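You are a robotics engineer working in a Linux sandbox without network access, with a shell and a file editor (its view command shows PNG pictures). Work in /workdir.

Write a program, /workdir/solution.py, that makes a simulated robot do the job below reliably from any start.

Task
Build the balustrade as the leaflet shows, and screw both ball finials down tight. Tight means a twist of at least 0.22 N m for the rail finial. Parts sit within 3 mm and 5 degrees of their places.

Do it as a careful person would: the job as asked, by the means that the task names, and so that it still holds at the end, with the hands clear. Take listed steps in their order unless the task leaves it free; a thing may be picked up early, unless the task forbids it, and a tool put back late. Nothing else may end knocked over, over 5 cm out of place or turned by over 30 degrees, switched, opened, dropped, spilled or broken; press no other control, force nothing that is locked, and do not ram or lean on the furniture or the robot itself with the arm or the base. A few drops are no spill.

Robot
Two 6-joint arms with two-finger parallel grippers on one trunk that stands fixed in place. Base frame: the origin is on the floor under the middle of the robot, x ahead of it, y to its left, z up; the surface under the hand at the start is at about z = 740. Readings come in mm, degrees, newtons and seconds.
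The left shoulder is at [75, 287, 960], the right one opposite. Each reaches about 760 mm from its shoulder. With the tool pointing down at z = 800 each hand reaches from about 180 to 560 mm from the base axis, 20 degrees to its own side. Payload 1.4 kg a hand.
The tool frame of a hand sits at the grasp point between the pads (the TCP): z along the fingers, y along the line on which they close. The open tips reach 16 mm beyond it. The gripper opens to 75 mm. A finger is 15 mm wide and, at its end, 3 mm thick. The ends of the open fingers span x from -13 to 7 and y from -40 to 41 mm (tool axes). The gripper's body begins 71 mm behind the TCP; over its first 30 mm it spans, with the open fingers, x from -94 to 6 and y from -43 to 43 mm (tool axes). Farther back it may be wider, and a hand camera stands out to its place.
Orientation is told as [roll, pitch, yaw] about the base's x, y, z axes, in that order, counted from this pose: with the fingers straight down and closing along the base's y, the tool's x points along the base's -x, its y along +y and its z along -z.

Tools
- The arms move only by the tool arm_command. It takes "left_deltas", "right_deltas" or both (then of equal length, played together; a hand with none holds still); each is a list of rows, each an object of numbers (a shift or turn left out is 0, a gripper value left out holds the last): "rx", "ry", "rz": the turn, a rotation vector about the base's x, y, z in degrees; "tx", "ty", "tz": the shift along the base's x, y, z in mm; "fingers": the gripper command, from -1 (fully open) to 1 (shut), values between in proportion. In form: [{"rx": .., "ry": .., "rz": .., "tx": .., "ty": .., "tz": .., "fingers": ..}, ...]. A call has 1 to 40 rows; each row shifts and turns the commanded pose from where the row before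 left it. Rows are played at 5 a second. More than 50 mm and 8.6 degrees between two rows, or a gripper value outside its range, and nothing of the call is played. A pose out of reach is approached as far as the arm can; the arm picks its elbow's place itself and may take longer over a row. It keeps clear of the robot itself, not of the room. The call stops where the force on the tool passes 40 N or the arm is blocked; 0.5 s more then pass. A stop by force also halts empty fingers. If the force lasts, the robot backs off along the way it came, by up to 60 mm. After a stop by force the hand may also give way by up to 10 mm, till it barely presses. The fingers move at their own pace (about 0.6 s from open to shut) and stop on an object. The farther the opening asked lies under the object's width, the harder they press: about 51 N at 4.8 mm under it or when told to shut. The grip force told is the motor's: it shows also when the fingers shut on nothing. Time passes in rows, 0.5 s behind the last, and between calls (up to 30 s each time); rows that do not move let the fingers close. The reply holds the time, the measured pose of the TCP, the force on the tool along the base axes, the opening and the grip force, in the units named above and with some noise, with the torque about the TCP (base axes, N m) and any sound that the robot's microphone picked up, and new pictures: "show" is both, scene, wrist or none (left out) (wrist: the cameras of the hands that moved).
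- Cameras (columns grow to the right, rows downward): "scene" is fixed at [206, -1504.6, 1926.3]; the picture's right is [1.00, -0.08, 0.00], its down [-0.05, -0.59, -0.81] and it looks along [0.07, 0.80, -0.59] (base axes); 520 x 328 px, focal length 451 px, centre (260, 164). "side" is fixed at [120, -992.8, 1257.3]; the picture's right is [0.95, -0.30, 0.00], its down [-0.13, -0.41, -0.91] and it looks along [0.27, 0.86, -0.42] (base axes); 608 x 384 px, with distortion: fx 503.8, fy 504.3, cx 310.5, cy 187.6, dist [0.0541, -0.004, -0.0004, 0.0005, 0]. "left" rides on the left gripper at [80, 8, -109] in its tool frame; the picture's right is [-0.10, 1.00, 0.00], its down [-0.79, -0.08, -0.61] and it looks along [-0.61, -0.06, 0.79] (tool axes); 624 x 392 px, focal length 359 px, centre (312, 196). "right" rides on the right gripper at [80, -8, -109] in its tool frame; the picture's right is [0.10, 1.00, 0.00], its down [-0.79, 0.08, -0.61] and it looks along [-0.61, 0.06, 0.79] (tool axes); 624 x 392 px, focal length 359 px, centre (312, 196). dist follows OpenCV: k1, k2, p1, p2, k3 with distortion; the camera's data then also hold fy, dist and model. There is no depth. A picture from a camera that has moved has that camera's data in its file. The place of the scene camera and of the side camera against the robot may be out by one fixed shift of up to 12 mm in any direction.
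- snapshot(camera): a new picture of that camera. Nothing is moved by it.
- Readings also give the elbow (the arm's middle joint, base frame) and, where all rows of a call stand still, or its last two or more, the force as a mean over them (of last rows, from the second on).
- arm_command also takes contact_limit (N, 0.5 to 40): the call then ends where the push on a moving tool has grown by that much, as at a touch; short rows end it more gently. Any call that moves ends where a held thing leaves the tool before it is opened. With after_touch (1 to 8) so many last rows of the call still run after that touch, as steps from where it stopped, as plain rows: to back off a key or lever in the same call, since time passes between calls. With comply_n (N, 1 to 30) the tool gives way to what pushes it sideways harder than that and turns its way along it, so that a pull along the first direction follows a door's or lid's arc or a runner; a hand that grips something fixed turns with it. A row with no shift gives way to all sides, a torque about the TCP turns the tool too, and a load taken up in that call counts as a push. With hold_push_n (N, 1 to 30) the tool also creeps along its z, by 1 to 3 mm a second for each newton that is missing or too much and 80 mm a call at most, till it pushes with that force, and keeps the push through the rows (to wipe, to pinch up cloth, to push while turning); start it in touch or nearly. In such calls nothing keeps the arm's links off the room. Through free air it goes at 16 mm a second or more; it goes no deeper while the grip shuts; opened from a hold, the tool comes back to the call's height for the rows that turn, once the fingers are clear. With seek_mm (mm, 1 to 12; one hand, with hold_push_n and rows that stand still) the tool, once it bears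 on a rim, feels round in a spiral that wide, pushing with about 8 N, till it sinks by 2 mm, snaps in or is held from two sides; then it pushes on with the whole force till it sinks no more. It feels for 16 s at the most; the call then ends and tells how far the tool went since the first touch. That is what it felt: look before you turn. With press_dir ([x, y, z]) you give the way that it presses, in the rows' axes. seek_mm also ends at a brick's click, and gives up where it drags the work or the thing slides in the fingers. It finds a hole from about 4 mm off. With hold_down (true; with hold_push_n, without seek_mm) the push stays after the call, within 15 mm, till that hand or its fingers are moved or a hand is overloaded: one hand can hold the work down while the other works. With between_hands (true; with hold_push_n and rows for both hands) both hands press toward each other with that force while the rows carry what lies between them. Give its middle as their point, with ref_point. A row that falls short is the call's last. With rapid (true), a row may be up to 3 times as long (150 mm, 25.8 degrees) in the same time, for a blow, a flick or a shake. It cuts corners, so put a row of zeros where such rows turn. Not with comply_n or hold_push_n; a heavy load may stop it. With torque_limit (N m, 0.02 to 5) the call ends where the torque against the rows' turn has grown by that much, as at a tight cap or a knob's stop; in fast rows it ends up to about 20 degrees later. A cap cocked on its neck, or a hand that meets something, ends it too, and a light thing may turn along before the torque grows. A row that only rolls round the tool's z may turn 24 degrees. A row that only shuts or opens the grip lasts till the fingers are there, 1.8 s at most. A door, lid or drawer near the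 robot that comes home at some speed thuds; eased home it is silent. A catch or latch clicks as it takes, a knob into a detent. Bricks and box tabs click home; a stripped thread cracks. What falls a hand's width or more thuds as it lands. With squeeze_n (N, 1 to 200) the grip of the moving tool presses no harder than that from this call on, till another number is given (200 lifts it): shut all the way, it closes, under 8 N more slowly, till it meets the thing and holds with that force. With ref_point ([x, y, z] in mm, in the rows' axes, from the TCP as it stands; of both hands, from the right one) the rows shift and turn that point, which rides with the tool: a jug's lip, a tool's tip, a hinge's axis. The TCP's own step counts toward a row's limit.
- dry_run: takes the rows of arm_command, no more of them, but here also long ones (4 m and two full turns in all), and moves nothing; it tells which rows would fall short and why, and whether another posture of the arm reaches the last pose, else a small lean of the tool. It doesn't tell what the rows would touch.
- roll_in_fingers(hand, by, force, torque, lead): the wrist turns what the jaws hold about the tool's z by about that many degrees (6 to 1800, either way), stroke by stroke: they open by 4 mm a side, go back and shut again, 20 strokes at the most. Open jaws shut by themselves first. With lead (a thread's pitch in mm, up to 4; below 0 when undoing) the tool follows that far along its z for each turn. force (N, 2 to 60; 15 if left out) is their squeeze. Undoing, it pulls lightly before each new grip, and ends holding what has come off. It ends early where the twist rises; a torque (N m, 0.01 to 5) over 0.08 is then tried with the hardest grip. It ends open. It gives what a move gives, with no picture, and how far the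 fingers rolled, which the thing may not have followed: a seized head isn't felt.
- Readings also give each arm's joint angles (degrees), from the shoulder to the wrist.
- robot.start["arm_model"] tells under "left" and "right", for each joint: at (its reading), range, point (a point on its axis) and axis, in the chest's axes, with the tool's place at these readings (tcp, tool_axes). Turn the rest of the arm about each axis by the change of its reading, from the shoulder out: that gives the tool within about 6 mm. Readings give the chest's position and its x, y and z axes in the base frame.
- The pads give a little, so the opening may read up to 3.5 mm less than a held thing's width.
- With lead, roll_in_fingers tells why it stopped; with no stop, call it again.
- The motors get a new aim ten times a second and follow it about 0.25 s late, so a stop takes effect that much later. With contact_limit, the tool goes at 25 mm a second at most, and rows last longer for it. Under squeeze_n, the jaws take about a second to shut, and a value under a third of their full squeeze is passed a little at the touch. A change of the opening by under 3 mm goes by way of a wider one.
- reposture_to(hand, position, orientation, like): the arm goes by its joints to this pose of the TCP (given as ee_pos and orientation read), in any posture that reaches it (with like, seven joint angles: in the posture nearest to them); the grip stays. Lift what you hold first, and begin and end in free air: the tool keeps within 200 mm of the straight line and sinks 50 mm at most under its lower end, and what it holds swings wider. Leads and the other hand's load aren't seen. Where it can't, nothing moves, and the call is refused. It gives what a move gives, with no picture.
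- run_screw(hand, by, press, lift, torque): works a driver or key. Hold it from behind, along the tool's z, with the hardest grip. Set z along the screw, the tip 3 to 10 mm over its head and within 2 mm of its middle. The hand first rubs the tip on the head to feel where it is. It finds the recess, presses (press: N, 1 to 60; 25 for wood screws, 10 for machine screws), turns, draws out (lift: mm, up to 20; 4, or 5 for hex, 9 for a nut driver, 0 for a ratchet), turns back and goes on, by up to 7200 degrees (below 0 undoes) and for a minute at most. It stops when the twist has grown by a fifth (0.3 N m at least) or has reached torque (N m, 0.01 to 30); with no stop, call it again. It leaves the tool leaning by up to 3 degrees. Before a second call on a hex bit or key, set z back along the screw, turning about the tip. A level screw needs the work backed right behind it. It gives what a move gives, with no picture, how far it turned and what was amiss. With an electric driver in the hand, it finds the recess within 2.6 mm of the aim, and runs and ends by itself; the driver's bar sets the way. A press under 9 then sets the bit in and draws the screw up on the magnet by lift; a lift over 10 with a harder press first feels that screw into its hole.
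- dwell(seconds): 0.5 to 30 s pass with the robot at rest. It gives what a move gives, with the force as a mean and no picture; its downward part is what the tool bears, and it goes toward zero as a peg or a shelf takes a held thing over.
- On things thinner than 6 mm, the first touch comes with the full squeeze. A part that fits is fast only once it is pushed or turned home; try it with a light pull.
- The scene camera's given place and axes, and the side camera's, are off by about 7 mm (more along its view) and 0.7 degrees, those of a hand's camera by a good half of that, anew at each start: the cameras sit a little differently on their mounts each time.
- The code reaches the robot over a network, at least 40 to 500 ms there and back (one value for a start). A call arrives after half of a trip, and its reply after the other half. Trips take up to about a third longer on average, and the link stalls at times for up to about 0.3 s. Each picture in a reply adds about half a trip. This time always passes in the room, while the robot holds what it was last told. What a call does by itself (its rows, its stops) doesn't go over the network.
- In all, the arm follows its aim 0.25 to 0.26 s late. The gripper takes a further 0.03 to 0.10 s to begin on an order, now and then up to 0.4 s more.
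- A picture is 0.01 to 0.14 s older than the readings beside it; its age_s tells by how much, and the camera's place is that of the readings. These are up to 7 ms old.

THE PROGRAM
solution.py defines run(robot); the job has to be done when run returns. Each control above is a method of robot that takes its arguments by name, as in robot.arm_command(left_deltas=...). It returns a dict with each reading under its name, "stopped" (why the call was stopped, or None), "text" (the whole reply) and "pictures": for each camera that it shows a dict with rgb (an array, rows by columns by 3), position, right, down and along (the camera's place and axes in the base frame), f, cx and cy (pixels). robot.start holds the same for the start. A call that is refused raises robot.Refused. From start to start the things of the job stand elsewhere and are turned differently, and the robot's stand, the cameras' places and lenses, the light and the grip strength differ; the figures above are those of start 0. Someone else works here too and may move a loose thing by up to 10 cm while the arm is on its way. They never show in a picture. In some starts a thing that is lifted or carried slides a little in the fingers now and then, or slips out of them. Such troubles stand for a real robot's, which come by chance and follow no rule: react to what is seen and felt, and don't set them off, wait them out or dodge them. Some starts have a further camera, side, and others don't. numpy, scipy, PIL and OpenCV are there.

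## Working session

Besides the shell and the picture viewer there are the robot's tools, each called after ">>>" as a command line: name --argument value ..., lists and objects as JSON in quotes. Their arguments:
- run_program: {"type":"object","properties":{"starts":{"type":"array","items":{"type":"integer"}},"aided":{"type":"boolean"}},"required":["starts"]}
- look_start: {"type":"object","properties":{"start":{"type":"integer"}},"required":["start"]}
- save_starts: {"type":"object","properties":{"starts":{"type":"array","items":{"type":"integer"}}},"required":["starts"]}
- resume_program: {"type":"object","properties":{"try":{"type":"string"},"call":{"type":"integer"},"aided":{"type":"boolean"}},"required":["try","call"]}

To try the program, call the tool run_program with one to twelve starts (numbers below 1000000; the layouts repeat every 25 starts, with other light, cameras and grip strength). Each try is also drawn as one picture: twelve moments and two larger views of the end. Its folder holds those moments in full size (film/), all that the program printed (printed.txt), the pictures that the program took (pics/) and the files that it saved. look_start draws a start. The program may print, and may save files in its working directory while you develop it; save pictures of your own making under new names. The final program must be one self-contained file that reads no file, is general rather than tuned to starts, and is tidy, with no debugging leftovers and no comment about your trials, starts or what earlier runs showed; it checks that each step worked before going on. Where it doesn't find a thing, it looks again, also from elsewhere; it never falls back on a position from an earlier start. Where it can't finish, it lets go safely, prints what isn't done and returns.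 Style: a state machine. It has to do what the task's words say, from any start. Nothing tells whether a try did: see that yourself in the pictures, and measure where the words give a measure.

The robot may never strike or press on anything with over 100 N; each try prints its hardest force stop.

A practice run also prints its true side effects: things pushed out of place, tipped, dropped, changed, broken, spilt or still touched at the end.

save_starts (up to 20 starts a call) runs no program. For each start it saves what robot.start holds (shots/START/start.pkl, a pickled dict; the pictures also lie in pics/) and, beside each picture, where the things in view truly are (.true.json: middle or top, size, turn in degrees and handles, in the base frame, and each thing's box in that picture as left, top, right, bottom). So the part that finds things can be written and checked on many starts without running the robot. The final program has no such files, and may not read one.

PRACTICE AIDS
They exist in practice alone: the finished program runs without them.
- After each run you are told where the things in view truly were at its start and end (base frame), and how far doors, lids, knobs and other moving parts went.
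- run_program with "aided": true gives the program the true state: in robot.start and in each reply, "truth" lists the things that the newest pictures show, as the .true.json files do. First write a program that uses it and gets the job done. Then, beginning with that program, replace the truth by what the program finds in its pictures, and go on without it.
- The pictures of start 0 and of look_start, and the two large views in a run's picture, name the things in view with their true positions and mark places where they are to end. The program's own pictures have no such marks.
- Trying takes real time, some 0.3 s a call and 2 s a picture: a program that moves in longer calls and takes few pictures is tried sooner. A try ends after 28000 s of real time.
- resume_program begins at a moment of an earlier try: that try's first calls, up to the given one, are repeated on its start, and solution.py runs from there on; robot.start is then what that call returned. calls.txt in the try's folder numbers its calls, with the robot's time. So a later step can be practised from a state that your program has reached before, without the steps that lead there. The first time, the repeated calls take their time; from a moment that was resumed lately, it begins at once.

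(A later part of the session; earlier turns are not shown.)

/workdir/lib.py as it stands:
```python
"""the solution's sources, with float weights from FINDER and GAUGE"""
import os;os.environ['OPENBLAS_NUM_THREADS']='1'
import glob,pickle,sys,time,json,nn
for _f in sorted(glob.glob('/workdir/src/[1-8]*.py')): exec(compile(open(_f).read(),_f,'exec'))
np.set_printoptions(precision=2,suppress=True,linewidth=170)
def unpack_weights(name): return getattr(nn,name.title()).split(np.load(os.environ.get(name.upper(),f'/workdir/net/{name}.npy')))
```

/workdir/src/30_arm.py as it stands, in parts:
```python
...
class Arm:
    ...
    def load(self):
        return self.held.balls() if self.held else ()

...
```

>>> run_program --starts '[333,346,329,331,335,336,339,344,334,341,358,371]' --aided true

```text
start 333: the program ran to its end; ended at 1672 s after 646 calls; force stops 0; side effects: none; picture: runs/026_start333/film.png
truly, at the start (base frame, mm): balustrade base middle [665.0, 35.0, 844.0], turned -25.0 degrees; post foot cover middle [675.0, 257.0, 757.0], turned 104.0 degrees; post foot cover middle [382.0, 481.0, 749.0], turned -136.0 degrees; plain baluster middle [626.0, 371.0, 837.0], turned -95.0 degrees; plain baluster middle [620.0, 311.0, 837.0], turned -95.0 degrees; plain baluster middle [614.0, 251.0, 837.0], turned -95.0 degrees; baluster sleeve middle [520.0, 234.0, 778.0], turned 59.0 degrees; baluster cup middle [442.0, 386.0, 770.0], turned -149.0 degrees; baluster sleeve middle [349.0, -14.0, 763.0], turned 160.0 degrees; baluster bead middle [487.0, -160.0, 756.0], turned 15.0 degrees; baluster bead middle [556.0, -373.0, 771.0], turned -49.0 degrees; slim urn middle [452.0, -467.0, 771.0], turned -7.0 degrees; top rail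 middle [422.0, -11.0, 771.0], turned -89.0 degrees; finial collar middle [390.0, -452.0, 746.0], turned -13.0 degrees; finial collar middle [390.0, -295.0, 761.0], turned -90.0 degrees; rail finial middle [364.0, -390.0, 778.0], turned -84.0 degrees
truly, at the end (base frame, mm): balustrade base middle [517.0, 39.0, 844.0], turned -77.0 degrees; post foot cover middle [487.0, 160.0, 789.0], turned -152.0 degrees; post foot cover middle [545.0, -83.0, 789.0], turned 111.0 degrees; plain baluster middle [531.0, -20.0, 837.0], turned -135.0 degrees; plain baluster middle [345.0, 547.0, 746.0], turned 46.0 degrees; plain baluster middle [517.0, 39.0, 837.0], turned -84.0 degrees; baluster sleeve middle [520.0, 239.0, 778.0], turned 59.0 degrees; baluster cup middle [342.0, 483.0, 755.0], turned -138.0 degrees; baluster sleeve middle [349.0, -14.0, 763.0], turned 160.0 degrees; baluster bead middle [487.0, -160.0, 756.0], turned 15.0 degrees; baluster bead middle [556.0, -373.0, 771.0], turned -49.0 degrees; slim urn middle [452.0, -467.0, 771.0], turned -7.0 degrees; top rail middle [413.0, -12.0, 771.0], turned -85.0 degrees; finial collar middle [390.0, -452.0, 746.0], turned -13.0 degrees; finial collar middle [390.0, -295.0, 761.0], turned -90.0 degrees; rail finial middle [364.0, -390.0, 778.0], turned -84.0 degrees
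filled 4 troubles 0 cpu 162

start 346: the program ran to its end; ended at 2037 s after 836 calls; force stops 0; side effects: none; picture: runs/026_start346/film.png
truly, at the start (base frame, mm): balustrade base middle [702.0, 96.0, 844.0], turned 168.0 degrees; post foot cover middle [507.0, 317.0, 764.0], turned 74.0 degrees; post foot cover middle [627.0, 449.0, 749.0], turned -130.0 degrees; plain baluster middle [560.0, 475.0, 837.0], turned -90.0 degrees; plain baluster middle [560.0, 415.0, 837.0], turned -90.0 degrees; plain baluster middle [560.0, 355.0, 837.0], turned -90.0 degrees; baluster sleeve middle [259.0, 426.0, 751.0], turned 89.0 degrees; baluster cup middle [468.0, 581.0, 755.0], turned 156.0 degrees; baluster sleeve middle [406.0, 363.0, 778.0], turned -142.0 degrees; baluster bead middle [594.0, -257.0, 756.0], turned 119.0 degrees; baluster bead middle [279.0, -99.0, 771.0], turned -45.0 degrees; slim urn middle [316.0, -305.0, 786.0], turned 52.0 degrees; top rail middle [360.0, 114.0, 771.0], turned -90.0 degrees; finial collar middle [296.0, 137.0, 746.0], turned -156.0 degrees; finial collar middle [416.0, -366.0, 746.0], turned 13.0 degrees; rail finial middle [434.0, 31.0, 763.0], turned 125.0 degrees
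truly, at the end (base frame, mm): balustrade base middle [511.0, 113.0, 844.0], turned -79.0 degrees; post foot cover middle [535.0, -10.0, 789.0], turned 68.0 degrees; post foot cover middle [487.0, 235.0, 789.0], turned -66.0 degrees; plain baluster middle [523.0, 54.0, 837.0], turned -121.0 degrees; plain baluster middle [500.0, 171.0, 837.0], turned 109.0 degrees; plain baluster middle [511.0, 113.0, 837.0], turned -119.0 degrees; baluster sleeve middle [500.0, 172.0, 803.0], turned 105.0 degrees; baluster cup middle [512.0, 112.0, 795.0], turned 53.0 degrees; baluster sleeve middle [522.0, 54.0, 803.0], turned -90.0 degrees; baluster bead middle [522.0, 54.0, 842.0], turned 149.0 degrees; baluster bead middle [501.0, 172.0, 842.0], turned 43.0 degrees; slim urn middle [512.0, 112.0, 841.0], turned 129.0 degrees; top rail middle [511.0, 112.0, 919.0], turned -79.0 degrees; finial collar middle [487.0, 236.0, 934.0], turned -43.0 degrees; finial collar middle [535.0, -11.0, 934.0], turned 87.0 degrees; rail finial middle [488.0, 235.0, 963.0], turned 178.0 degrees
filled 18 troubles 4 cpu 83

start 329: the program ran to its end; ended at 1922 s after 705 calls; force stops 0; side effects: none; picture: runs/026_start329/film.png
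truly, at the start (base frame, mm): balustrade base middle [558.0, 55.0, 844.0], turned 13.0 degrees; post foot cover middle [324.0, 437.0, 764.0], turned -100.0 degrees; post foot cover middle [310.0, 285.0, 764.0], turned 99.0 degrees; plain baluster middle [519.0, 406.0, 837.0], turned -91.0 degrees; plain baluster middle [517.0, 346.0, 837.0], turned -91.0 degrees; plain baluster middle [516.0, 286.0, 837.0], turned -91.0 degrees; baluster sleeve middle [596.0, 429.0, 763.0], turned -174.0 degrees; baluster cup middle [441.0, 308.0, 770.0], turned -147.0 degrees; baluster sleeve middle [556.0, 501.0, 763.0], turned 173.0 degrees; baluster bead middle [278.0, -431.0, 756.0], turned 102.0 degrees; baluster bead middle [394.0, -391.0, 756.0], turned -12.0 degrees; slim urn middle [434.0, -92.0, 771.0], turned -133.0 degrees; top rail middle [326.0, 50.0, 771.0], turned -83.0 degrees; finial collar middle [288.0, -185.0, 761.0], turned -90.0 degrees; finial collar middle [288.0, -255.0, 761.0], turned -90.0 degrees; rail finial middle [510.0, -362.0, 778.0], turned -46.0 degrees
truly, at the end (base frame, mm): balustrade base middle [520.0, 119.0, 844.0], turned 33.0 degrees; post foot cover middle [415.0, 52.0, 789.0], turned -139.0 degrees; post foot cover middle [625.0, 187.0, 789.0], turned 24.0 degrees; plain baluster middle [571.0, 151.0, 837.0], turned -83.0 degrees; plain baluster middle [520.0, 119.0, 837.0], turned -69.0 degrees; plain baluster middle [470.0, 87.0, 837.0], turned -165.0 degrees; baluster sleeve middle [470.0, 86.0, 803.0], turned 161.0 degrees; baluster cup middle [520.0, 120.0, 795.0], turned 90.0 degrees; baluster sleeve middle [570.0, 152.0, 803.0], turned -162.0 degrees; baluster bead middle [572.0, 152.0, 842.0], turned 147.0 degrees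; baluster bead middle [470.0, 86.0, 842.0], turned 105.0 degrees; slim urn middle [520.0, 120.0, 841.0], turned 177.0 degrees; top rail middle [520.0, 119.0, 919.0], turned 33.0 degrees; finial collar middle [625.0, 186.0, 934.0], turned 21.0 degrees; finial collar middle [415.0, 52.0, 934.0], turned 50.0 degrees; rail finial middle [415.0, 52.0, 963.0], turned 1.0 degrees
filled 18 troubles 1 cpu 40

start 331: the program ran to its end; ended at 1693 s after 641 calls; force stops 0; side effects: none; picture: runs/026_start331/film.png
truly, at the start (base frame, mm): balustrade base middle [480.0, -13.0, 844.0], turned 16.0 degrees; post foot cover middle [480.0, 194.0, 764.0], turned 93.0 degrees; post foot cover middle [369.0, 441.0, 757.0], turned -18.0 degrees; plain baluster middle [468.0, 364.0, 837.0], turned -89.0 degrees; plain baluster middle [468.0, 304.0, 837.0], turned -89.0 degrees; plain baluster middle [469.0, 244.0, 837.0], turned -89.0 degrees; baluster sleeve middle [269.0, 290.0, 778.0], turned 9.0 degrees; baluster cup middle [229.0, 367.0, 770.0], turned -19.0 degrees; baluster sleeve middle [283.0, 454.0, 763.0], turned 179.0 degrees; baluster bead middle [228.0, -401.0, 771.0], turned 2.0 degrees; baluster bead middle [481.0, -249.0, 771.0], turned -94.0 degrees; slim urn middle [434.0, -344.0, 786.0], turned -47.0 degrees; top rail middle [253.0, 9.0, 771.0], turned -92.0 degrees; finial collar middle [265.0, -226.0, 761.0], turned -93.0 degrees; finial collar middle [261.0, -296.0, 761.0], turned -93.0 degrees; rail finial middle [213.0, -185.0, 763.0], turned -150.0 degrees
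truly, at the end (base frame, mm): balustrade base middle [467.0, 11.0, 844.0], turned 27.0 degrees; post foot cover middle [355.0, -47.0, 789.0], turned -97.0 degrees; post foot cover middle [577.0, 68.0, 789.0], turned 110.0 degrees; plain baluster middle [467.0, 10.0, 837.0], turned -157.0 degrees; plain baluster middle [520.0, 38.0, 837.0], turned -109.0 degrees; plain baluster middle [414.0, -17.0, 837.0], turned -169.0 degrees; baluster sleeve middle [413.0, -18.0, 803.0], turned -119.0 degrees; baluster cup middle [467.0, 10.0, 795.0], turned -123.0 degrees; baluster sleeve middle [520.0, 38.0, 803.0], turned 160.0 degrees; baluster bead middle [414.0, -17.0, 842.0], turned -7.0 degrees; baluster bead middle [520.0, 38.0, 842.0], turned 20.0 degrees; slim urn middle [466.0, 10.0, 841.0], turned -58.0 degrees; top rail middle [466.0, 11.0, 919.0], turned -153.0 degrees; finial collar middle [578.0, 69.0, 934.0], turned 54.0 degrees; finial collar middle [355.0, -47.0, 934.0], turned 17.0 degrees; rail finial middle [577.0, 68.0, 963.0], turned -32.0 degrees
filled 18 troubles 0 cpu 36

start 335: the program ran to its end; ended at 2038 s after 763 calls; force stops 0; side effects: none; picture: runs/026_start335/film.png
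truly, at the start (base frame, mm): balustrade base middle [574.0, -68.0, 844.0], turned -26.0 degrees; post foot cover middle [389.0, 217.0, 764.0], turned -72.0 degrees; post foot cover middle [438.0, 374.0, 749.0], turned 136.0 degrees; plain baluster middle [560.0, 275.0, 837.0], turned -90.0 degrees; plain baluster middle [560.0, 215.0, 837.0], turned -90.0 degrees; plain baluster middle [560.0, 155.0, 837.0], turned -90.0 degrees; baluster sleeve middle [330.0, 120.0, 778.0], turned 172.0 degrees; baluster cup middle [479.0, 225.0, 770.0], turned -96.0 degrees; baluster sleeve middle [633.0, 208.0, 752.0], turned 93.0 degrees; baluster bead middle [477.0, -186.0, 760.0], turned -160.0 degrees; baluster bead middle [553.0, -491.0, 771.0], turned 13.0 degrees; slim urn middle [560.0, -332.0, 786.0], turned -176.0 degrees; top rail middle [360.0, -90.0, 771.0], turned -90.0 degrees; finial collar middle [479.0, -549.0, 746.0], turned 65.0 degrees; finial collar middle [340.0, -395.0, 761.0], turned -90.0 degrees; rail finial middle [298.0, -267.0, 763.0], turned 130.0 degrees
truly, at the end (base frame, mm): balustrade base middle [479.0, -117.0, 844.0], turned -89.0 degrees; post foot cover middle [480.0, -243.0, 789.0], turned -161.0 degrees; post foot cover middle [477.0, 7.0, 789.0], turned 167.0 degrees; plain baluster middle [478.0, -58.0, 837.0], turned -131.0 degrees; plain baluster middle [479.0, -118.0, 837.0], turned -132.0 degrees; plain baluster middle [480.0, -177.0, 837.0], turned -118.0 degrees; baluster sleeve middle [479.0, -178.0, 803.0], turned 130.0 degrees; baluster cup middle [478.0, -118.0, 795.0], turned -30.0 degrees; baluster sleeve middle [477.0, -57.0, 803.0], turned -85.0 degrees; baluster bead middle [478.0, -58.0, 842.0], turned 3.0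 degrees; baluster bead middle [479.0, -178.0, 842.0], turned -5.0 degrees; slim urn middle [478.0, -118.0, 841.0], turned -98.0 degrees; top rail middle [479.0, -118.0, 919.0], turned -89.0 degrees; finial collar middle [480.0, -242.0, 934.0], turned 144.0 degrees; finial collar middle [476.0, 8.0, 934.0], turned -36.0 degrees; rail finial middle [477.0, 8.0, 963.0], turned -110.0 degrees
filled 18 troubles 1 cpu 74

start 336: the program ran to its end; ended at 1815 s after 685 calls; force stops 0; side effects: none; picture: runs/026_start336/film.png
truly, at the start (base frame, mm): balustrade base middle [527.0, -23.0, 844.0], turned 14.0 degrees; post foot cover middle [372.0, 309.0, 764.0], turned -153.0 degrees; post foot cover middle [236.0, 52.0, 749.0], turned -1.0 degrees; plain baluster middle [507.0, 321.0, 837.0], turned -90.0 degrees; plain baluster middle [507.0, 261.0, 837.0], turned -90.0 degrees; plain baluster middle [508.0, 201.0, 837.0], turned -90.0 degrees; baluster sleeve middle [542.0, 410.0, 763.0], turned -117.0 degrees; baluster cup middle [414.0, 182.0, 770.0], turned -25.0 degrees; baluster sleeve middle [400.0, 373.0, 778.0], turned -112.0 degrees; baluster bead middle [506.0, -453.0, 771.0], turned -54.0 degrees; baluster bead middle [381.0, -206.0, 756.0], turned 89.0 degrees; slim urn middle [294.0, -360.0, 786.0], turned -94.0 degrees; top rail middle [310.0, -40.0, 771.0], turned -90.0 degrees; finial collar middle [290.0, -275.0, 761.0], turned -90.0 degrees; finial collar middle [406.0, -504.0, 746.0], turned -167.0 degrees; rail finial middle [368.0, -303.0, 778.0], turned 138.0 degrees
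truly, at the end (base frame, mm): balustrade base middle [499.0, -32.0, 844.0], turned 48.0 degrees; post foot cover middle [581.0, 62.0, 789.0], turned -128.0 degrees; post foot cover middle [415.0, -126.0, 789.0], turned -12.0 degrees; plain baluster middle [499.0, -32.0, 837.0], turned -162.0 degrees; plain baluster middle [539.0, 13.0, 837.0], turned -136.0 degrees; plain baluster middle [459.0, -77.0, 837.0], turned -78.0 degrees; baluster sleeve middle [538.0, 13.0, 803.0], turned -128.0 degrees; baluster cup middle [498.0, -32.0, 795.0], turned -133.0 degrees; baluster sleeve middle [459.0, -77.0, 803.0], turned -111.0 degrees; baluster bead middle [459.0, -77.0, 842.0], turned 5.0 degrees; baluster bead middle [538.0, 13.0, 842.0], turned -6.0 degrees; slim urn middle [498.0, -31.0, 841.0], turned -166.0 degrees; top rail middle [499.0, -32.0, 919.0], turned -132.0 degrees; finial collar middle [416.0, -126.0, 934.0], turned 18.0 degrees; finial collar middle [581.0, 62.0, 934.0], turned 96.0 degrees; rail finial middle [416.0, -125.0, 963.0], turned 136.0 degrees
filled 18 troubles 0 cpu 39

start 339: the program ran to its end; ended at 1272 s after 544 calls; force stops 0; side effects: bal rail0 on the floor; picture: runs/026_start339/film.png
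truly, at the start (base frame, mm): balustrade base middle [412.0, 392.0, 844.0], turned -135.0 degrees; post foot cover middle [328.0, 574.0, 749.0], turned -140.0 degrees; post foot cover middle [57.0, 550.0, 756.0], turned 31.0 degrees; plain baluster middle [195.0, 595.0, 837.0], turned -39.0 degrees; plain baluster middle [242.0, 557.0, 837.0], turned -39.0 degrees; plain baluster middle [288.0, 519.0, 837.0], turned -39.0 degrees; baluster sleeve middle [139.0, 585.0, 778.0], turned -161.0 degrees; baluster cup middle [272.0, 658.0, 755.0], turned -87.0 degrees; baluster sleeve middle [522.0, 307.0, 763.0], turned 98.0 degrees; baluster bead middle [664.0, 234.0, 760.0], turned -52.0 degrees; baluster bead middle [704.0, -73.0, 756.0], turned -61.0 degrees; slim urn middle [623.0, -28.0, 786.0], turned 160.0 degrees; top rail middle [297.0, 128.0, 749.0], turned -46.0 degrees; finial collar middle [470.0, 11.0, 761.0], turned -45.0 degrees; finial collar middle [513.0, 177.0, 746.0], turned -87.0 degrees; rail finial middle [506.0, 63.0, 778.0], turned -45.0 degrees
truly, at the end (base frame, mm): balustrade base middle [412.0, 392.0, 844.0], turned -135.0 degrees; post foot cover middle [501.0, 481.0, 789.0], turned -10.0 degrees; post foot cover middle [323.0, 303.0, 789.0], turned -4.0 degrees; plain baluster middle [452.0, 434.0, 837.0], turned -67.0 degrees; plain baluster middle [411.0, 391.0, 837.0], turned -67.0 degrees; plain baluster middle [368.0, 350.0, 837.0], turned -78.0 degrees; baluster sleeve middle [453.0, 434.0, 803.0], turned 147.0 degrees; baluster cup middle [411.0, 392.0, 795.0], turned -126.0 degrees; baluster sleeve middle [368.0, 350.0, 803.0], turned -50.0 degrees; baluster bead middle [452.0, 434.0, 842.0], turned 90.0 degrees; baluster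 bead middle [368.0, 349.0, 842.0], turned -118.0 degrees; slim urn middle [411.0, 391.0, 841.0], turned 179.0 degrees; top rail middle [358.0, -485.0, 9.0], turned -109.0 degrees; finial collar middle [470.0, 11.0, 761.0], turned -45.0 degrees; finial collar middle [513.0, 177.0, 746.0], turned -87.0 degrees; rail finial middle [506.0, 63.0, 778.0], turned -45.0 degrees
filled 11 troubles 1 cpu 77

start 344: the program ran to its end; ended at 1668 s after 699 calls; force stops 0; side effects: none; picture: runs/026_start344/film.png
truly, at the start (base frame, mm): balustrade base middle [552.0, 439.0, 844.0], turned -104.0 degrees; post foot cover middle [321.0, 648.0, 749.0], turned -36.0 degrees; post foot cover middle [12.0, 490.0, 759.0], turned 94.0 degrees; plain baluster middle [237.0, 626.0, 837.0], turned -45.0 degrees; plain baluster middle [279.0, 583.0, 837.0], turned -45.0 degrees; plain baluster middle [322.0, 541.0, 837.0], turned -45.0 degrees; baluster sleeve middle [286.0, 394.0, 763.0], turned -98.0 degrees; baluster cup middle [167.0, 573.0, 770.0], turned 89.0 degrees; baluster sleeve middle [192.0, 696.0, 763.0], turned 90.0 degrees; baluster bead middle [429.0, 62.0, 756.0], turned 45.0 degrees; baluster bead middle [658.0, 100.0, 771.0], turned -109.0 degrees; slim urn middle [605.0, -47.0, 786.0], turned 80.0 degrees; top rail middle [356.0, 220.0, 771.0], turned -46.0 degrees; finial collar middle [506.0, 46.0, 761.0], turned -45.0 degrees; finial collar middle [511.0, 163.0, 746.0], turned 156.0 degrees; rail finial middle [639.0, 180.0, 778.0], turned 127.0 degrees
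truly, at the end (base frame, mm): balustrade base middle [550.0, 437.0, 844.0], turned -105.0 degrees; post foot cover middle [582.0, 558.0, 789.0], turned -153.0 degrees; post foot cover middle [519.0, 317.0, 789.0], turned 135.0 degrees; plain baluster middle [550.0, 437.0, 837.0], turned -53.0 degrees; plain baluster middle [566.0, 496.0, 837.0], turned -43.0 degrees; plain baluster middle [535.0, 380.0, 837.0], turned -151.0 degrees; baluster sleeve middle [535.0, 379.0, 803.0], turned 169.0 degrees; baluster cup middle [550.0, 437.0, 795.0], turned 56.0 degrees; baluster sleeve middle [565.0, 495.0, 803.0], turned 128.0 degrees; baluster bead middle [535.0, 380.0, 842.0], turned 107.0 degrees; baluster bead middle [566.0, 495.0, 842.0], turned -71.0 degrees; slim urn middle [550.0, 437.0, 841.0], turned 84.0 degrees; top rail middle [550.0, 437.0, 919.0], turned -105.0 degrees; finial collar middle [583.0, 558.0, 934.0], turned 30.0 degrees; finial collar middle [518.0, 317.0, 934.0], turned -89.0 degrees; rail finial middle [582.0, 558.0, 963.0], turned -169.0 degrees
filled 18 troubles 1 cpu 40

start 334: the program ran to its end; ended at 1781 s after 715 calls; force stops 0; side effects: none; picture: runs/026_start334/film.png
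truly, at the start (base frame, mm): balustrade base middle [562.0, -104.0, 844.0], turned 2.0 degrees; post foot cover middle [407.0, 365.0, 749.0], turned 174.0 degrees; post foot cover middle [212.0, 68.0, 749.0], turned 177.0 degrees; plain baluster middle [460.0, 275.0, 837.0], turned -90.0 degrees; plain baluster middle [460.0, 215.0, 837.0], turned -90.0 degrees; plain baluster middle [460.0, 155.0, 837.0], turned -90.0 degrees; baluster sleeve middle [527.0, 347.0, 763.0], turned 91.0 degrees; baluster cup middle [516.0, 154.0, 763.0], turned -142.0 degrees; baluster sleeve middle [193.0, 359.0, 763.0], turned 54.0 degrees; baluster bead middle [284.0, -530.0, 756.0], turned -167.0 degrees; baluster bead middle [307.0, -384.0, 771.0], turned 0.0 degrees; slim urn middle [446.0, -344.0, 786.0], turned -111.0 degrees; top rail middle [277.0, -119.0, 761.0], turned -60.0 degrees; finial collar middle [240.0, -325.0, 761.0], turned -90.0 degrees; finial collar middle [240.0, -395.0, 761.0], turned -90.0 degrees; rail finial middle [508.0, -181.0, 757.0], turned 13.0 degrees
truly, at the end (base frame, mm): balustrade base middle [465.0, -49.0, 844.0], turned -13.0 degrees; post foot cover middle [343.0, -20.0, 789.0], turned 149.0 degrees; post foot cover middle [587.0, -78.0, 789.0], turned 88.0 degrees; plain baluster middle [407.0, -35.0, 837.0], turned -127.0 degrees; plain baluster middle [524.0, -63.0, 837.0], turned -116.0 degrees; plain baluster middle [465.0, -49.0, 837.0], turned -79.0 degrees; baluster sleeve middle [406.0, -36.0, 803.0], turned 41.0 degrees; baluster cup middle [466.0, -50.0, 795.0], turned 159.0 degrees; baluster sleeve middle [523.0, -63.0, 803.0], turned 51.0 degrees; baluster bead middle [523.0, -63.0, 842.0], turned -1.0 degrees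; baluster bead middle [407.0, -36.0, 842.0], turned -26.0 degrees; slim urn middle [466.0, -50.0, 841.0], turned -126.0 degrees; top rail middle [466.0, -50.0, 919.0], turned 167.0 degrees; finial collar middle [588.0, -78.0, 934.0], turned 4.0 degrees; finial collar middle [344.0, -21.0, 934.0], turned 88.0 degrees; rail finial middle [587.0, -78.0, 963.0], turned -174.0 degrees
filled 18 troubles 0 cpu 44

start 341: the program ran to its end; ended at 2049 s after 740 calls; force stops 0; side effects: none; picture: runs/026_start341/film.png
truly, at the start (base frame, mm): balustrade base middle [600.0, -27.0, 844.0], turned 27.0 degrees; post foot cover middle [642.0, 292.0, 749.0], turned -133.0 degrees; post foot cover middle [388.0, 421.0, 749.0], turned 43.0 degrees; plain baluster middle [560.0, 325.0, 837.0], turned -90.0 degrees; plain baluster middle [560.0, 265.0, 837.0], turned -90.0 degrees; plain baluster middle [560.0, 205.0, 837.0], turned -90.0 degrees; baluster sleeve middle [358.0, 229.0, 778.0], turned 60.0 degrees; baluster cup middle [293.0, 399.0, 755.0], turned 35.0 degrees; baluster sleeve middle [459.0, 419.0, 763.0], turned -65.0 degrees; baluster bead middle [562.0, -280.0, 771.0], turned -96.0 degrees; baluster bead middle [490.0, -240.0, 771.0], turned 43.0 degrees; slim urn middle [339.0, -498.0, 771.0], turned -137.0 degrees; top rail middle [379.0, -33.0, 771.0], turned -94.0 degrees; finial collar middle [299.0, -193.0, 746.0], turned -116.0 degrees; finial collar middle [340.0, -345.0, 761.0], turned -90.0 degrees; rail finial middle [498.0, -568.0, 756.0], turned -156.0 degrees
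truly, at the end (base frame, mm): balustrade base middle [515.0, -41.0, 844.0], turned 73.0 degrees; post foot cover middle [479.0, -160.0, 789.0], turned 121.0 degrees; post foot cover middle [551.0, 79.0, 789.0], turned 57.0 degrees; plain baluster middle [516.0, -41.0, 837.0], turned -101.0 degrees; plain baluster middle [498.0, -98.0, 837.0], turned -136.0 degrees; plain baluster middle [533.0, 17.0, 837.0], turned -135.0 degrees; baluster sleeve middle [498.0, -98.0, 803.0], turned -11.0 degrees; baluster cup middle [515.0, -41.0, 795.0], turned 48.0 degrees; baluster sleeve middle [532.0, 16.0, 803.0], turned -75.0 degrees; baluster bead middle [533.0, 17.0, 842.0], turned -132.0 degrees; baluster bead middle [498.0, -97.0, 842.0], turned 84.0 degrees; slim urn middle [516.0, -40.0, 841.0], turned -174.0 degrees; top rail middle [515.0, -40.0, 919.0], turned -107.0 degrees; finial collar middle [551.0, 79.0, 934.0], turned -115.0 degrees; finial collar middle [479.0, -160.0, 934.0], turned 43.0 degrees; rail finial middle [479.0, -160.0, 963.0], turned 176.0 degrees
filled 18 troubles 0 cpu 56

start 358: the program ran to its end; ended at 1659 s after 628 calls; force stops 0; side effects: bal baluster1 on the floor; picture: runs/026_start358/film.png
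truly, at the start (base frame, mm): balustrade base middle [665.0, 35.0, 844.0], turned -25.0 degrees; post foot cover middle [675.0, 257.0, 757.0], turned 104.0 degrees; post foot cover middle [382.0, 481.0, 749.0], turned -136.0 degrees; plain baluster middle [626.0, 371.0, 837.0], turned -95.0 degrees; plain baluster middle [620.0, 311.0, 837.0], turned -95.0 degrees; plain baluster middle [614.0, 251.0, 837.0], turned -95.0 degrees; baluster sleeve middle [520.0, 234.0, 778.0], turned 59.0 degrees; baluster cup middle [442.0, 386.0, 770.0], turned -149.0 degrees; baluster sleeve middle [349.0, -14.0, 763.0], turned 160.0 degrees; baluster bead middle [487.0, -160.0, 756.0], turned 15.0 degrees; baluster bead middle [556.0, -373.0, 771.0], turned -49.0 degrees; slim urn middle [452.0, -467.0, 771.0], turned -7.0 degrees; top rail middle [422.0, -11.0, 771.0], turned -89.0 degrees; finial collar middle [390.0, -452.0, 746.0], turned -13.0 degrees; finial collar middle [390.0, -295.0, 761.0], turned -90.0 degrees; rail finial middle [364.0, -390.0, 778.0], turned -84.0 degrees
truly, at the end (base frame, mm): balustrade base middle [512.0, 31.0, 844.0], turned -81.0 degrees; post foot cover middle [492.0, 154.0, 789.0], turned 127.0 degrees; post foot cover middle [532.0, -93.0, 789.0], turned 107.0 degrees; plain baluster middle [512.0, 30.0, 837.0], turned -163.0 degrees; plain baluster middle [150.0, 377.0, 6.0], turned -67.0 degrees; plain baluster middle [503.0, 90.0, 837.0], turned -177.0 degrees; baluster sleeve middle [521.0, 235.0, 778.0], turned 59.0 degrees; baluster cup middle [442.0, 387.0, 770.0], turned -149.0 degrees; baluster sleeve middle [349.0, -14.0, 763.0], turned 160.0 degrees; baluster bead middle [461.0, -240.0, 771.0], turned -68.0 degrees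; baluster bead middle [556.0, -373.0, 771.0], turned -49.0 degrees; slim urn middle [452.0, -467.0, 771.0], turned -7.0 degrees; top rail middle [417.0, -11.0, 771.0], turned -86.0 degrees; finial collar middle [390.0, -452.0, 746.0], turned -13.0 degrees; finial collar middle [390.0, -295.0, 761.0], turned -90.0 degrees; rail finial middle [364.0, -390.0, 778.0], turned -84.0 degrees
filled 4 troubles 0 cpu 157

start 371: the program ran to its end; ended at 2242 s after 875 calls; force stops 0; side effects: none; picture: runs/026_start371/film.png
truly, at the start (base frame, mm): balustrade base middle [702.0, 96.0, 844.0], turned 168.0 degrees; post foot cover middle [507.0, 317.0, 764.0], turned 74.0 degrees; post foot cover middle [627.0, 449.0, 749.0], turned -130.0 degrees; plain baluster middle [560.0, 475.0, 837.0], turned -90.0 degrees; plain baluster middle [560.0, 415.0, 837.0], turned -90.0 degrees; plain baluster middle [560.0, 355.0, 837.0], turned -90.0 degrees; baluster sleeve middle [258.0, 426.0, 751.0], turned 89.0 degrees; baluster cup middle [468.0, 581.0, 755.0], turned 156.0 degrees; baluster sleeve middle [406.0, 363.0, 778.0], turned -142.0 degrees; baluster bead middle [594.0, -257.0, 756.0], turned 119.0 degrees; baluster bead middle [279.0, -99.0, 771.0], turned -45.0 degrees; slim urn middle [317.0, -305.0, 786.0], turned 52.0 degrees; top rail middle [360.0, 114.0, 771.0], turned -90.0 degrees; finial collar middle [296.0, 137.0, 746.0], turned -156.0 degrees; finial collar middle [416.0, -366.0, 746.0], turned 13.0 degrees; rail finial middle [434.0, 31.0, 763.0], turned 125.0 degrees
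truly, at the end (base frame, mm): balustrade base middle [524.0, 114.0, 844.0], turned -87.0 degrees; post foot cover middle [517.0, 238.0, 789.0], turned 60.0 degrees; post foot cover middle [530.0, -11.0, 789.0], turned 148.0 degrees; plain baluster middle [521.0, 174.0, 837.0], turned -105.0 degrees; plain baluster middle [527.0, 54.0, 837.0], turned 38.0 degrees; plain baluster middle [524.0, 114.0, 837.0], turned -116.0 degrees; baluster sleeve middle [526.0, 54.0, 803.0], turned 54.0 degrees; baluster cup middle [524.0, 114.0, 795.0], turned 57.0 degrees; baluster sleeve middle [521.0, 174.0, 803.0], turned -85.0 degrees; baluster bead middle [527.0, 53.0, 842.0], turned 127.0 degrees; baluster bead middle [521.0, 174.0, 842.0], turned 47.0 degrees; slim urn middle [524.0, 114.0, 841.0], turned 120.0 degrees; top rail middle [524.0, 114.0, 919.0], turned 93.0 degrees; finial collar middle [518.0, 239.0, 934.0], turned -63.0 degrees; finial collar middle [530.0, -12.0, 934.0], turned 64.0 degrees; rail finial middle [518.0, 238.0, 963.0], turned 178.0 degrees
filled 18 troubles 3 cpu 83
```

```bash
cd /workdir; for s in 333 358; do echo == $s; cut -c1-260 runs/026_start$s/dev.txt | grep -v '^[0-9/]* SEARCH$' | sed 's/ F \[[^]]*\] \[[^]]*\]//g'; done; echo == 339; grep -v '^[0-9/]* SEARCH$' runs/026_start339/dev.txt | tail -12 | cut -c1-300; for s in 346 329 335 344 371; do echo == $s; grep Trouble runs/026_start$s/dev.txt | cut -c1-330; done
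```

```text
== 333
138/56 PLACE_BASE tow left h112 L65 -1 [-9. 16.] [665.8  34.7 -24.8] -> [654.6  45.8 -27.1] now [653.3  43.9 -25.8]
181/71 PLACE_BASE tow right h112 L65 -1 [-55.   0.] [653.6  45.3 -25.6] -> [602.9  55.2 -20.6] now [603.3  52.6 -21.5]
220/86 PLACE_BASE tow right h112 L85 1 [ 14. -53.] [603.7  53.4 -21.3] -> [627.   18.9 -30.8] now [623.   22.2 -29.5]
255/100 PLACE_BASE tow right h112 L65 -1 [23. 23.] [622.8  22.2 -29.6] -> [636.9  31.7 -36.7] now [630.8  30.5 -34.2]
298/115 PLACE_BASE tow left h112 L65 -1 [ 8. 31.] [631.8  30.8 -34.4] -> [631.1  50.1 -41.1] now [631.5  49.5 -41.1]
347/132 PLACE_BASE tow right h112 L85 1 [-45. -78.] [631.1  49.7 -41. ] -> [618.3  -1.8 -60.2] now [615.   2. -59.]
388/151 PLACE_BASE tow right h112 L70 1 [-90.   0.] [615.    1.3 -58.9] -> [563.5  16.5 -78. ] F [-8.  4
423/164 PLACE_BASE tow right h112 L65 1 [-17.   5.] [565.9   6.1 -76. ] -> [556.3  12.5 -79.6] now [558.7   8.9 -78.8]
462/177 PLACE_BASE tow left h112 L65 -1 [-16.   9.] [558.1   8.8 -78.6] -> [549.   19.3 -75.6] now [548.   19.3 -76.2]
510/192 PLACE_BASE tow right h112 L65 -1 [-28.  16.] [548.5  19.1 -76.2] -> [531.3  38.2 -71.2] now [535.2  31.5 -72.9]
542/206 PLACE_BASE tow right h112 L65 1 [-16.   9.] [535.6  31.8 -73. ] -> [526.1  42.5 -75.9] now [527.5  33.  -75.6]
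582/223 PLACE_BASE tow right h112 L65 1 [-16.   9.] [527.7  32.8 -75.3] -> [518.5  43.3 -78.4] now [520.   33.9 -78.7]
623/238 PICK cover L50 [383. 481. 749.] t0  e [-0.7  0.4  0.3] gap 48.1
654/251 FIT x125 drop60 load [4.2 0.1 9.7] e [-1.1  0.7  0.6] seen [0] entry true [ 2.7 -0.6] z185 t0 rel true [ 0.5 -1.1] z104 t1
658/253 CHECK look True 48.5 t0 true [ 0.5 -1.1] z49 t0 Step 2: the cover is in place.
687/267 PICK rod L50 [615. 252. 837.] t0 REST e [-0.3  0.4 -0. ] gap 10.8
718/277 SET_DOWN load [35.8  0.1 35.7] e [0.6 1.3 1.2] seen [-1, 0] rel 
755/291 PICK rod L55 [620. 312. 837.] t0 REST e [ 0.1 -0.4  0.1] gap 10.9
790/301 SET_DOWN load [-0.1  0.   7.4] e [ 0.6 -0.9  0.6] seen ['no', 0] rel 
824/314 PICK cover L60 [678. 258. 756.] t18 REST e [ 1.8  1.1 -0.8] gap 48.3
837/321 SET_DOWN load [3.3 0.  5.5] e [ 1.8  1.4 -0.2] seen [0] rel 
868/334 PICK cover L55 [538. 340. 764.] t0  e [1.2 1.5 0. ] gap 48.2
892/346 FIT x-125 drop15 load [ 1.9 -0.  11. ] e [-0.   0.1 -0. ] seen [0] entry true [ 0.3 -0.1] z183 t0 rel true [ 0.1 -1. ] z65 t0
896/348 CHECK look True 49.3 t0 true [ 0.1 -1. ] z49 t0 Step 2: the cover is in place.
915/357 PICK rod L65 [626. 373. 837.] t0  e [-0.2  0.6  0.2] gap 10.8
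944/368 FIT x60 drop0 load [39.3  0.1 19.2] e [-1.1 -0.1 -0.2] seen [-1, 0] entry true [2.4 0. ] z125 t0 rel true [ 0.2 -0.5] z97 t0
947/370 CHECK look True 97.2 t0 true [ 0.2 -0.5] z97 t0 Step 3: the rod is in place.
1022/403 PICK cup L-35 [441. 387. 770.] t0 REST e [ 0.7  0.6 -0.3] gap 36.3
1032/409 SET_DOWN load [ 1.8 -0.1  4.2] e [ 0.5 -0.1  0.3] seen [0] rel 
1058/420 PICK rod L-65 [400. 258. 761.] t83 REST e [-0.8  0.2  0.5] gap 10.6
1093/436 SET_DOWN load [-37.2   0.1  29. ] e [-0.6  1.3  0.7] seen ['no', 0] rel 
1134/451 PICK rod R60 [ 342. -101.  747.] t90  e [0.2 0.6 1.1] gap 10.9
1167/462 FIT x0 drop0 load [-8.7 -0.   6.4] e [-1.1 -1.7 -0.4] seen ['no', 0] entry  rel true [0. 0.] z97 t0
1170/464 CHECK look True 96.1 t0 true [0. 0.] z97 t0 Step 3: the rod is in place.
1204/481 PLACE_BASE tow right h112 L65 -1 [-16.   9.] [520.6  35.3 -77.9] -> [511.4  45.8 -74.9] now [517.1  38.4 -76.6]
1672/646 FINISH Not done: step 3, the rod is not in place. Not done: step 4, the cup is not in place. Not done: step 4, the sleeve is not in place. Not done: step 4, the sleeve is not in place. Not done: step 5, the urn is not in place. Not done: step 5, the b
== 358
148/58 PLACE_BASE tow right h112 L65 -1 [-48.  27.] [665.7  34.6 -24.8] -> [617.1  60.1 -25.8] now [620.2  57.5 -26.1]
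187/74 PLACE_BASE tow right h112 L85 1 [-23. -87.] [619.1  58.  -26.3] -> [620.2   4.7 -45.5] now [617.2   6.  -43.9]
229/88 PLACE_BASE tow left h112 L65 -1 [13. 13.] [616.2   6.7 -43.9] -> [622.5  13.1 -48. ] now [619.6  10.2 -46.3]
268/102 PLACE_BASE tow right h112 L75 1 [-28. -16.] [619.5  11.2 -46.5] -> [603.9   5.3 -53.7] now [606.7   1.5 -53.2]
310/116 PLACE_BASE tow left h112 L65 -1 [13. 13.] [606.2   1.9 -52.9] -> [611.7   9.6 -57. ] now [610.3   6.7 -55.1]
354/130 PLACE_BASE tow right h112 L70 1 [-16.  -9.] [609.4   6.5 -55. ] -> [601.3   2.4 -59.1] now [602.    2.1 -58.9]
384/141 PICK bead R20 [ 487. -160.  756.] t0 REST e [-1.2  0.1  0.4] gap 37.7
398/148 SET_DOWN load [0.2 0.  5.7] e [-1.  -0.3  0.4] seen [0] rel 
445/169 PLACE_BASE tow right h112 L65 1 [-130.    0.] [603.1   1.7 -58.9] -> [531.2  19.5 -87. ] F [-6. 
476/182 PLACE_BASE tow right h112 L65 -1 [-28.  16.] [531.3  10.9 -84.3] -> [516.   28.8 -78.5] now [518.3  26.2 -80.2]
514/195 PLACE_BASE tow left h112 L65 1 [ 5. 17.] [517.9  26.1 -80.5] -> [518.7  42.7 -78.7] now [518.   36.4 -80.2]
559/212 PLACE_BASE tow right h112 L70 -1 [  9. -16.] [518.5  36.1 -80.4] -> [524.3  20.  -81.8] now [529.1   9.7 -82.6]
596/229 PLACE_BASE tow right h112 L65 1 [ 5. 17.] [529.7   9.5 -82.4] -> [530.8  26.4 -80.8] now [527.5  29.8 -81.7]
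627/242 PLACE_BASE tow right h112 L65 -1 [-17.  -5.] [527.5  30.  -81.5] -> [518.9  27.  -77.4] now [519.9  28.7 -78. ]
659/255 PLACE_BASE tow right h112 L65 1 [-17.   5.] [519.6  28.5 -78. ] -> [510.2  34.6 -81.8] now [512.   29.7 -81. ]
690/269 PICK rod L50 [615. 251. 837.] t0 REST e [ 0.7 -1.3 -0.1] gap 10.7
719/278 SET_DOWN load [34.8  0.1 34.8] e [0.2 0.1 0.3] seen [-1, 0] rel 
748/292 PICK rod L50 [620. 311. 837.] t0 REST e [ 0.4 -0.3  0. ] gap 10.9
777/301 SET_DOWN load [33.8  0.  34. ] e [0.5 0.8 1.4] seen [-1, 0] rel 
805/313 PICK cover L50 [382. 481. 749.] t0  e [-1.7  1.3  0.1] gap 48.3
830/324 FIT x125 drop60 load [ 2.6 -0.   9.5] e [-1.7  0.8 -1.3] seen [0] entry true [0.8 1.3] z184 t1 rel true [0.6 0.4] z107 t1
833/326 CHECK look True 48.8 t0 true [0.6 0.4] z49 t0 Step 2: the cover is in place.
866/339 PICK cover L60 [678. 258. 756.] t18 REST e [ 1.9  0.8 -0.8] gap 48.5
884/346 SET_DOWN load [-0.5 -0.1  4.9] e [ 0.4 -1.4 -1.1] seen [0] rel 
934/364 PICK cover L55 [ 378. -219.  764.] t0  e [-0.1  0.4 -0.1] gap 48.5
960/377 FIT x-125 drop15 load [ 3.7  0.  10.4] e [-1. -0. -1.] seen [0] entry true [1.7 1.3] z184 t0 rel true [ 0.4 -0.5] z62 t1
963/379 CHECK look True 48.4 t0 true [ 0.4 -0.5] z49 t0 Step 2: the cover is in place.
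986/390 PICK rod L55 [625. 372. 837.] t0  e [-0.5  1.5 -0.1] gap 10.9
1019/402 FIT x0 drop0 load [-2.4  0.  -0.2] e [-0.1 -0.3 -0.2] seen ['no', 0] entry true [0. 0.] z125 t0 rel true [0.2 1. ] z97 t0
1023/404 CHECK look True 96.1 t0 true [ 1.  -0.2] z97 t0 Step 3: the rod is in place.
1091/434 PICK rod L75 [405. 257. 763.] t90  e [-0.3  0.7  1.8] gap 10.9
1123/445 FIT x-60 drop0 load [ 2.8 -0.  11.3] e [-1.8 -0.7  0. ] seen [0, 0] entry  rel true [0.3 0.3] z97 t179
1128/447 CHECK look True 95.8 t0 true [0.3 0.3] z97 t180 Step 3: the rod is in place.
1659/628 FINISH Not done: step 3, the rod is not in place. Not done: step 4, the cup is not in place. Not done: step 4, the sleeve is not in place. Not done: step 4, the sleeve is not in place. Not done: step 5, the urn is not in place. Not done: step 5, the b
== 339
722/316 CHECK look True 102.0 t0 true [-2.   1.4] z102 t180 Step 5: the bead is in place.
751/329 PICK urn L55 [623. -28. 786.] t0  e [-0.8 -1.2 -0.1] gap 44.4
779/343 FIT x0 drop0 load [ 4.  -0.1  9.5] e [ 0.5  0.1 -1. ] seen [0] entry true [-2.1 -0.7] z216 t0 rel true [-1.4  0. ] z101 t0
782/345 CHECK look True 101.7 t0 true [-1.4  0. ] z101 t0 Step 5: the urn is in place.
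819/357 PICK bead R60 [704. -73. 756.] t9 REST e [ 0.7 -2.5 -0.7] gap 38.1
831/364 SET_DOWN load [ 2.6 -0.   9.1] e [-1.4 -1.2  0.7] seen [0] rel 
869/376 PICK bead L55 [560. -58. 772.] t0  e [ 1.4 -1.2  0.5] gap 37.4
893/388 FIT x-60 drop0 load [ 1.6 -0.1  5.5] e [ 1.6 -1.5  0.1] seen [0] entry true [-2.2  1.4] z199 t1 rel true [-1.5  0.7] z103 t1
896/390 CHECK look True 102.0 t0 true [-1.5  0.7] z102 t0 Step 5: the bead is in place.
930/402 PICK rail R0 [298. 128. 749.] t15 REST e [1.7 1.  0.8] gap 37.7
948/412 SET_DOWN load [11.2 -0.  14.2] e [0.9 9.3 4.6] seen ['no', 0] rel 
1272/544 FINISH Not done: step 6, the rail is not in place. Not done: step 7, the collar is not in place. Not done: step 7, the collar is not in place. Not done: step 8, the finial is not in place. Not done: step 8, the finial is not in place.
== 346
422/164 SET_DOWN Trouble: the left arm was held up: stopped in row 1 (left hand): the held thing left the tool; the commanded pose is now the measured one.
566/230 SET_DOWN Trouble: the left arm was held up: stopped in row 18 (left hand): the held thing left the tool; the commanded pose is now the measured one.
705/294 PICK rod L-60 [385. 490. 742.] t61 REST Trouble: the rod is gone.
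727/305 PICK rod L-65 [387. 488. 755.] t75 REST Trouble: the rod has been moved.
== 329
878/347 PICK bead R40 [ 395. -391.  757.] t0  Trouble: the bead is gone.
== 335
903/344 PICK sleeve L-50 [634. 207. 752.] t91 REST Trouble: the sleeve is gone.
== 344
170/67 PICK cover L50 [322. 646. 749.] t0  Trouble: the fingers do not get round the cover.
== 371
762/304 PICK rod L50 [395. 496. 749.] t80  Trouble: the rod is gone.
787/316 PICK rod L70 [393. 496. 742.] t68 REST Trouble: the rod has been moved.
810/325 PICK rod L-60 [388. 491. 739.] t57 REST Trouble: the rod is gone.
```

```bash
cd /workdir && cat lg.py; cat > tr.py <<'E'
"""tr.py run name from to : true tracks of the things of that name"""
import pickle,sys,numpy as np
L,V=pickle.load(open('runs/%s/log.pkl'%sys.argv[1].replace('_','_start'),'rb'));last={}
for n,f,k,q,st,_ in L:
    if int(sys.argv[3])<=n<=int(sys.argv[4]):
        T=[(tuple(np.round(t['centre'],0).astype(int).tolist()),round(t['tilt']),round(t['yaw'])) for t in q.get('truth') or [] if sys.argv[2] in t['name']]
        T=[t for t in T if t not in last];last.update({t:1 for t in T})
        if T: print(n,'%.0f'%q.get('clock',0),st,k.get('show',''),*T)
E
python3 tr.py 026_333 plain 260 660 | head -70
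```

```text
"""lg.py run_start first last [kind] : one line per call"""
from lib import *
L,V=pickle.load(open(glob.glob(f'runs/{sys.argv[1]}*/log.pkl')[0],'rb'));a,b=int(sys.argv[2]),int(sys.argv[3]);kind=sys.argv[4] if len(sys.argv)>4 else None
np.set_printoptions(precision=1);t=0
for n,name,k,r,st,A in L:
    if a<=n<=b and 'clock' in r:
        h=k.get('hand') or('left' if 'left_deltas' in k else 'right');j=read_joints(r,h);cmd,goal,E=A[h];B=Build(SIDES[h],E);p=B.tool(j)[0]
        T=[x for x in r.get('truth') or [] if kind and kind in x['name']];T=min(T,key=lambda x:norm(p-x['centre']),default=None)
        print(n,'%.1fs'%(r['clock']-t),h[0],k.get(h+'_deltas',name),'P' if 'show' in k else '',p,'miss',p-B.tool(goal)[0],'dj',j-goal,'F',np.array(r[h+'_ft_force']).round(),'g',r[h+'_finger_gap'],*(([int(x) for x in T['centre']],T['tilt']) if T else ()),*((j,r['stopped'],[x for x in r['text'].split('\n') if 'reach' in x]) if r['stopped'] or 'reach' in r['text'] else ()))
    t=r.get('clock',t)
260 674 PICK  ((626, 373, 837), 0, -95) ((620, 313, 837), 0, -95) ((614, 253, 837), 0, -95)
266 685 PICK  ((615, 252, 837), 0, -96)
267 687 PICK  ((610, 252, 879), 1, -96)
268 694 SET_DOWN  ((400, 262, 804), 90, 135)
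269 695 SET_DOWN wrist ((400, 261, 804), 90, 135)
270 702 SET_DOWN  ((399, 261, 803), 90, 135)
272 710 SET_DOWN  ((399, 261, 802), 89, 135)
273 712 SET_DOWN  ((401, 259, 780), 90, 135)
274 715 SET_DOWN  ((401, 258, 781), 90, 135)
275 716 SET_DOWN  ((401, 258, 773), 90, 135)
276 718 SET_DOWN  ((401, 258, 761), 90, 135)
291 755 PICK  ((619, 313, 878), 1, -96)
292 762 SET_DOWN  ((340, 537, 787), 90, 45)
293 763 SET_DOWN wrist ((340, 537, 786), 90, 45)
294 772 SET_DOWN  ((339, 536, 786), 90, 45)
295 773 SET_DOWN wrist ((338, 536, 785), 90, 45)
297 784 SET_DOWN  ((342, 539, 754), 90, 44)
298 786 SET_DOWN  ((340, 542, 757), 90, 45)
299 787 SET_DOWN  ((340, 543, 751), 90, 45)
300 789 SET_DOWN  ((343, 545, 746), 90, 45)
356 913 PICK  ((626, 372, 837), 0, -96)
357 915 PICK  ((622, 372, 879), 1, -96)
358 919 FIT  ((532, -25, 879), 0, -137)
359 920 FIT wrist ((533, -25, 879), 0, -137)
360 926 FIT  ((533, -26, 880), 0, -137)
362 933 FIT  ((534, -26, 881), 0, -137)
363 935 FIT  ((535, -23, 866), 0, -137)
364 938 FIT  ((534, -25, 865), 0, -137)
365 940 FIT  ((533, -23, 849), 0, -137)
366 941 FIT  ((533, -23, 837), 0, -137)
407 1030 SET_DOWN  ((344, 546, 746), 90, 46)
408 1031 SET_DOWN  ((345, 547, 746), 90, 46)
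420 1058 PICK  ((400, 258, 804), 89, 135)
421 1063 SET_DOWN  ((338, -99, 787), 89, 45)
422 1064 SET_DOWN wrist ((338, -99, 788), 89, 45)
426 1073 SET_DOWN  ((338, -98, 786), 89, 45)
431 1084 SET_DOWN  ((338, -97, 785), 89, 45)
432 1086 SET_DOWN  ((343, -99, 763), 89, 45)
433 1089 SET_DOWN  ((343, -101, 764), 89, 45)
434 1090 SET_DOWN  ((343, -101, 756), 89, 45)
435 1092 SET_DOWN  ((343, -101, 746), 90, 45)
450 1132 PICK  ((342, -102, 746), 90, 45)
451 1134 PICK  ((341, -101, 783), 89, 45)
452 1141 FIT  ((523, 38, 880), 0, -84)
453 1141 FIT wrist ((523, 39, 880), 0, -84)
454 1148 FIT  ((524, 39, 881), 0, -84)
456 1155 FIT  ((525, 39, 881), 0, -84)
457 1158 FIT  ((525, 36, 865), 0, -85)
458 1160 FIT  ((523, 36, 866), 0, -85)
459 1162 FIT  ((521, 35, 851), 0, -85)
460 1164 FIT  ((521, 36, 837), 0, -85)
472 1190 PLACE_BASE  ((532, -22, 837), 0, -136) ((519, 37, 837), 0, -84)
474 1192 PLACE_BASE  ((531, -20, 837), 0, -135) ((517, 39, 837), 0, -84)
```

```bash
cd /workdir && python3 tr.py 026_358 plain 260 660 | head -50; python3 tr.py 026_339 'top rail' 380 560 | head -30
```

```text
260 674 CHOOSE wrist ((625, 372, 837), 0, -95) ((620, 313, 837), 0, -95) ((614, 253, 837), 0, -95)
269 690 PICK  ((611, 253, 878), 1, -95)
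270 698 SET_DOWN  ((399, 260, 803), 89, 135)
271 698 SET_DOWN wrist ((399, 260, 803), 90, 135)
273 706 SET_DOWN wrist ((399, 260, 802), 90, 135)
274 712 SET_DOWN  ((399, 259, 802), 90, 135)
275 715 SET_DOWN  ((401, 258, 780), 89, 135)
276 716 SET_DOWN  ((401, 258, 772), 89, 135)
277 718 SET_DOWN  ((626, 372, 837), 0, -95) ((401, 258, 761), 90, 136)
291 746 PICK  ((620, 312, 837), 0, -96)
292 748 PICK  ((617, 312, 879), 1, -96)
293 756 SET_DOWN  ((399, 260, 803), 90, 136)
295 764 SET_DOWN  ((399, 260, 801), 90, 135)
297 771 SET_DOWN  ((399, 259, 801), 90, 135)
298 774 SET_DOWN  ((399, 258, 780), 89, 135)
299 775 SET_DOWN  ((402, 257, 781), 91, 135) ((402, 258, 761), 90, 136)
300 776 SET_DOWN  ((326, 333, 752), 99, 165) ((405, 255, 761), 90, 136)
301 777 SET_DOWN  ((146, 386, 7), 90, -67)
302 782 CHOOSE  ((150, 377, 6), 90, -67)
389 984 PICK  ((626, 371, 837), 1, -95)
390 986 PICK  ((624, 371, 879), 1, -95)
391 991 FIT  ((513, 31, 879), 0, -163)
393 998 FIT  ((512, 30, 878), 0, -163)
395 1005 FIT  ((511, 30, 877), 0, -163)
396 1007 FIT  ((514, 30, 866), 0, -163)
397 1010 FIT  ((513, 30, 866), 0, -163)
398 1012 FIT  ((512, 31, 865), 0, -163)
399 1014 FIT  ((512, 31, 849), 1, -163)
400 1016 FIT  ((513, 31, 837), 0, -163)
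401 1017 FIT  ((512, 30, 837), 0, -163)
433 1090 PICK  ((405, 256, 761), 90, 135)
434 1092 PICK  ((403, 257, 802), 90, 135)
435 1098 FIT  ((505, 92, 877), 179, -177)
436 1099 FIT wrist ((504, 92, 877), 179, -177)
437 1105 FIT  ((504, 92, 876), 179, -177)
438 1106 FIT wrist ((503, 92, 876), 179, -177)
439 1112 FIT  ((503, 92, 875), 179, -177)
440 1115 FIT  ((505, 90, 865), 179, -177)
441 1117 FIT  ((504, 91, 865), 179, -178)
442 1119 FIT  ((503, 90, 851), 179, -178)
443 1120 FIT  ((503, 90, 837), 179, -177)
444 1122 FIT  ((503, 90, 837), 180, -177)
380 880 FIT  ((297, 128, 749), 0, -46)
401 928 PICK  ((298, 129, 749), 0, -46)
402 930 PICK  ((293, 125, 795), 7, -46)
403 936 SET_DOWN  ((396, -481, 810), 9, -90)
404 936 SET_DOWN wrist ((397, -481, 810), 9, -90)
408 942 SET_DOWN  ((401, -488, 773), 9, -90)
409 944 SET_DOWN  ((400, -488, 769), 10, -90)
410 946 SET_DOWN  ((400, -488, 759), 10, -89)
411 947 SET_DOWN  ((358, -485, 9), 180, -109)
```

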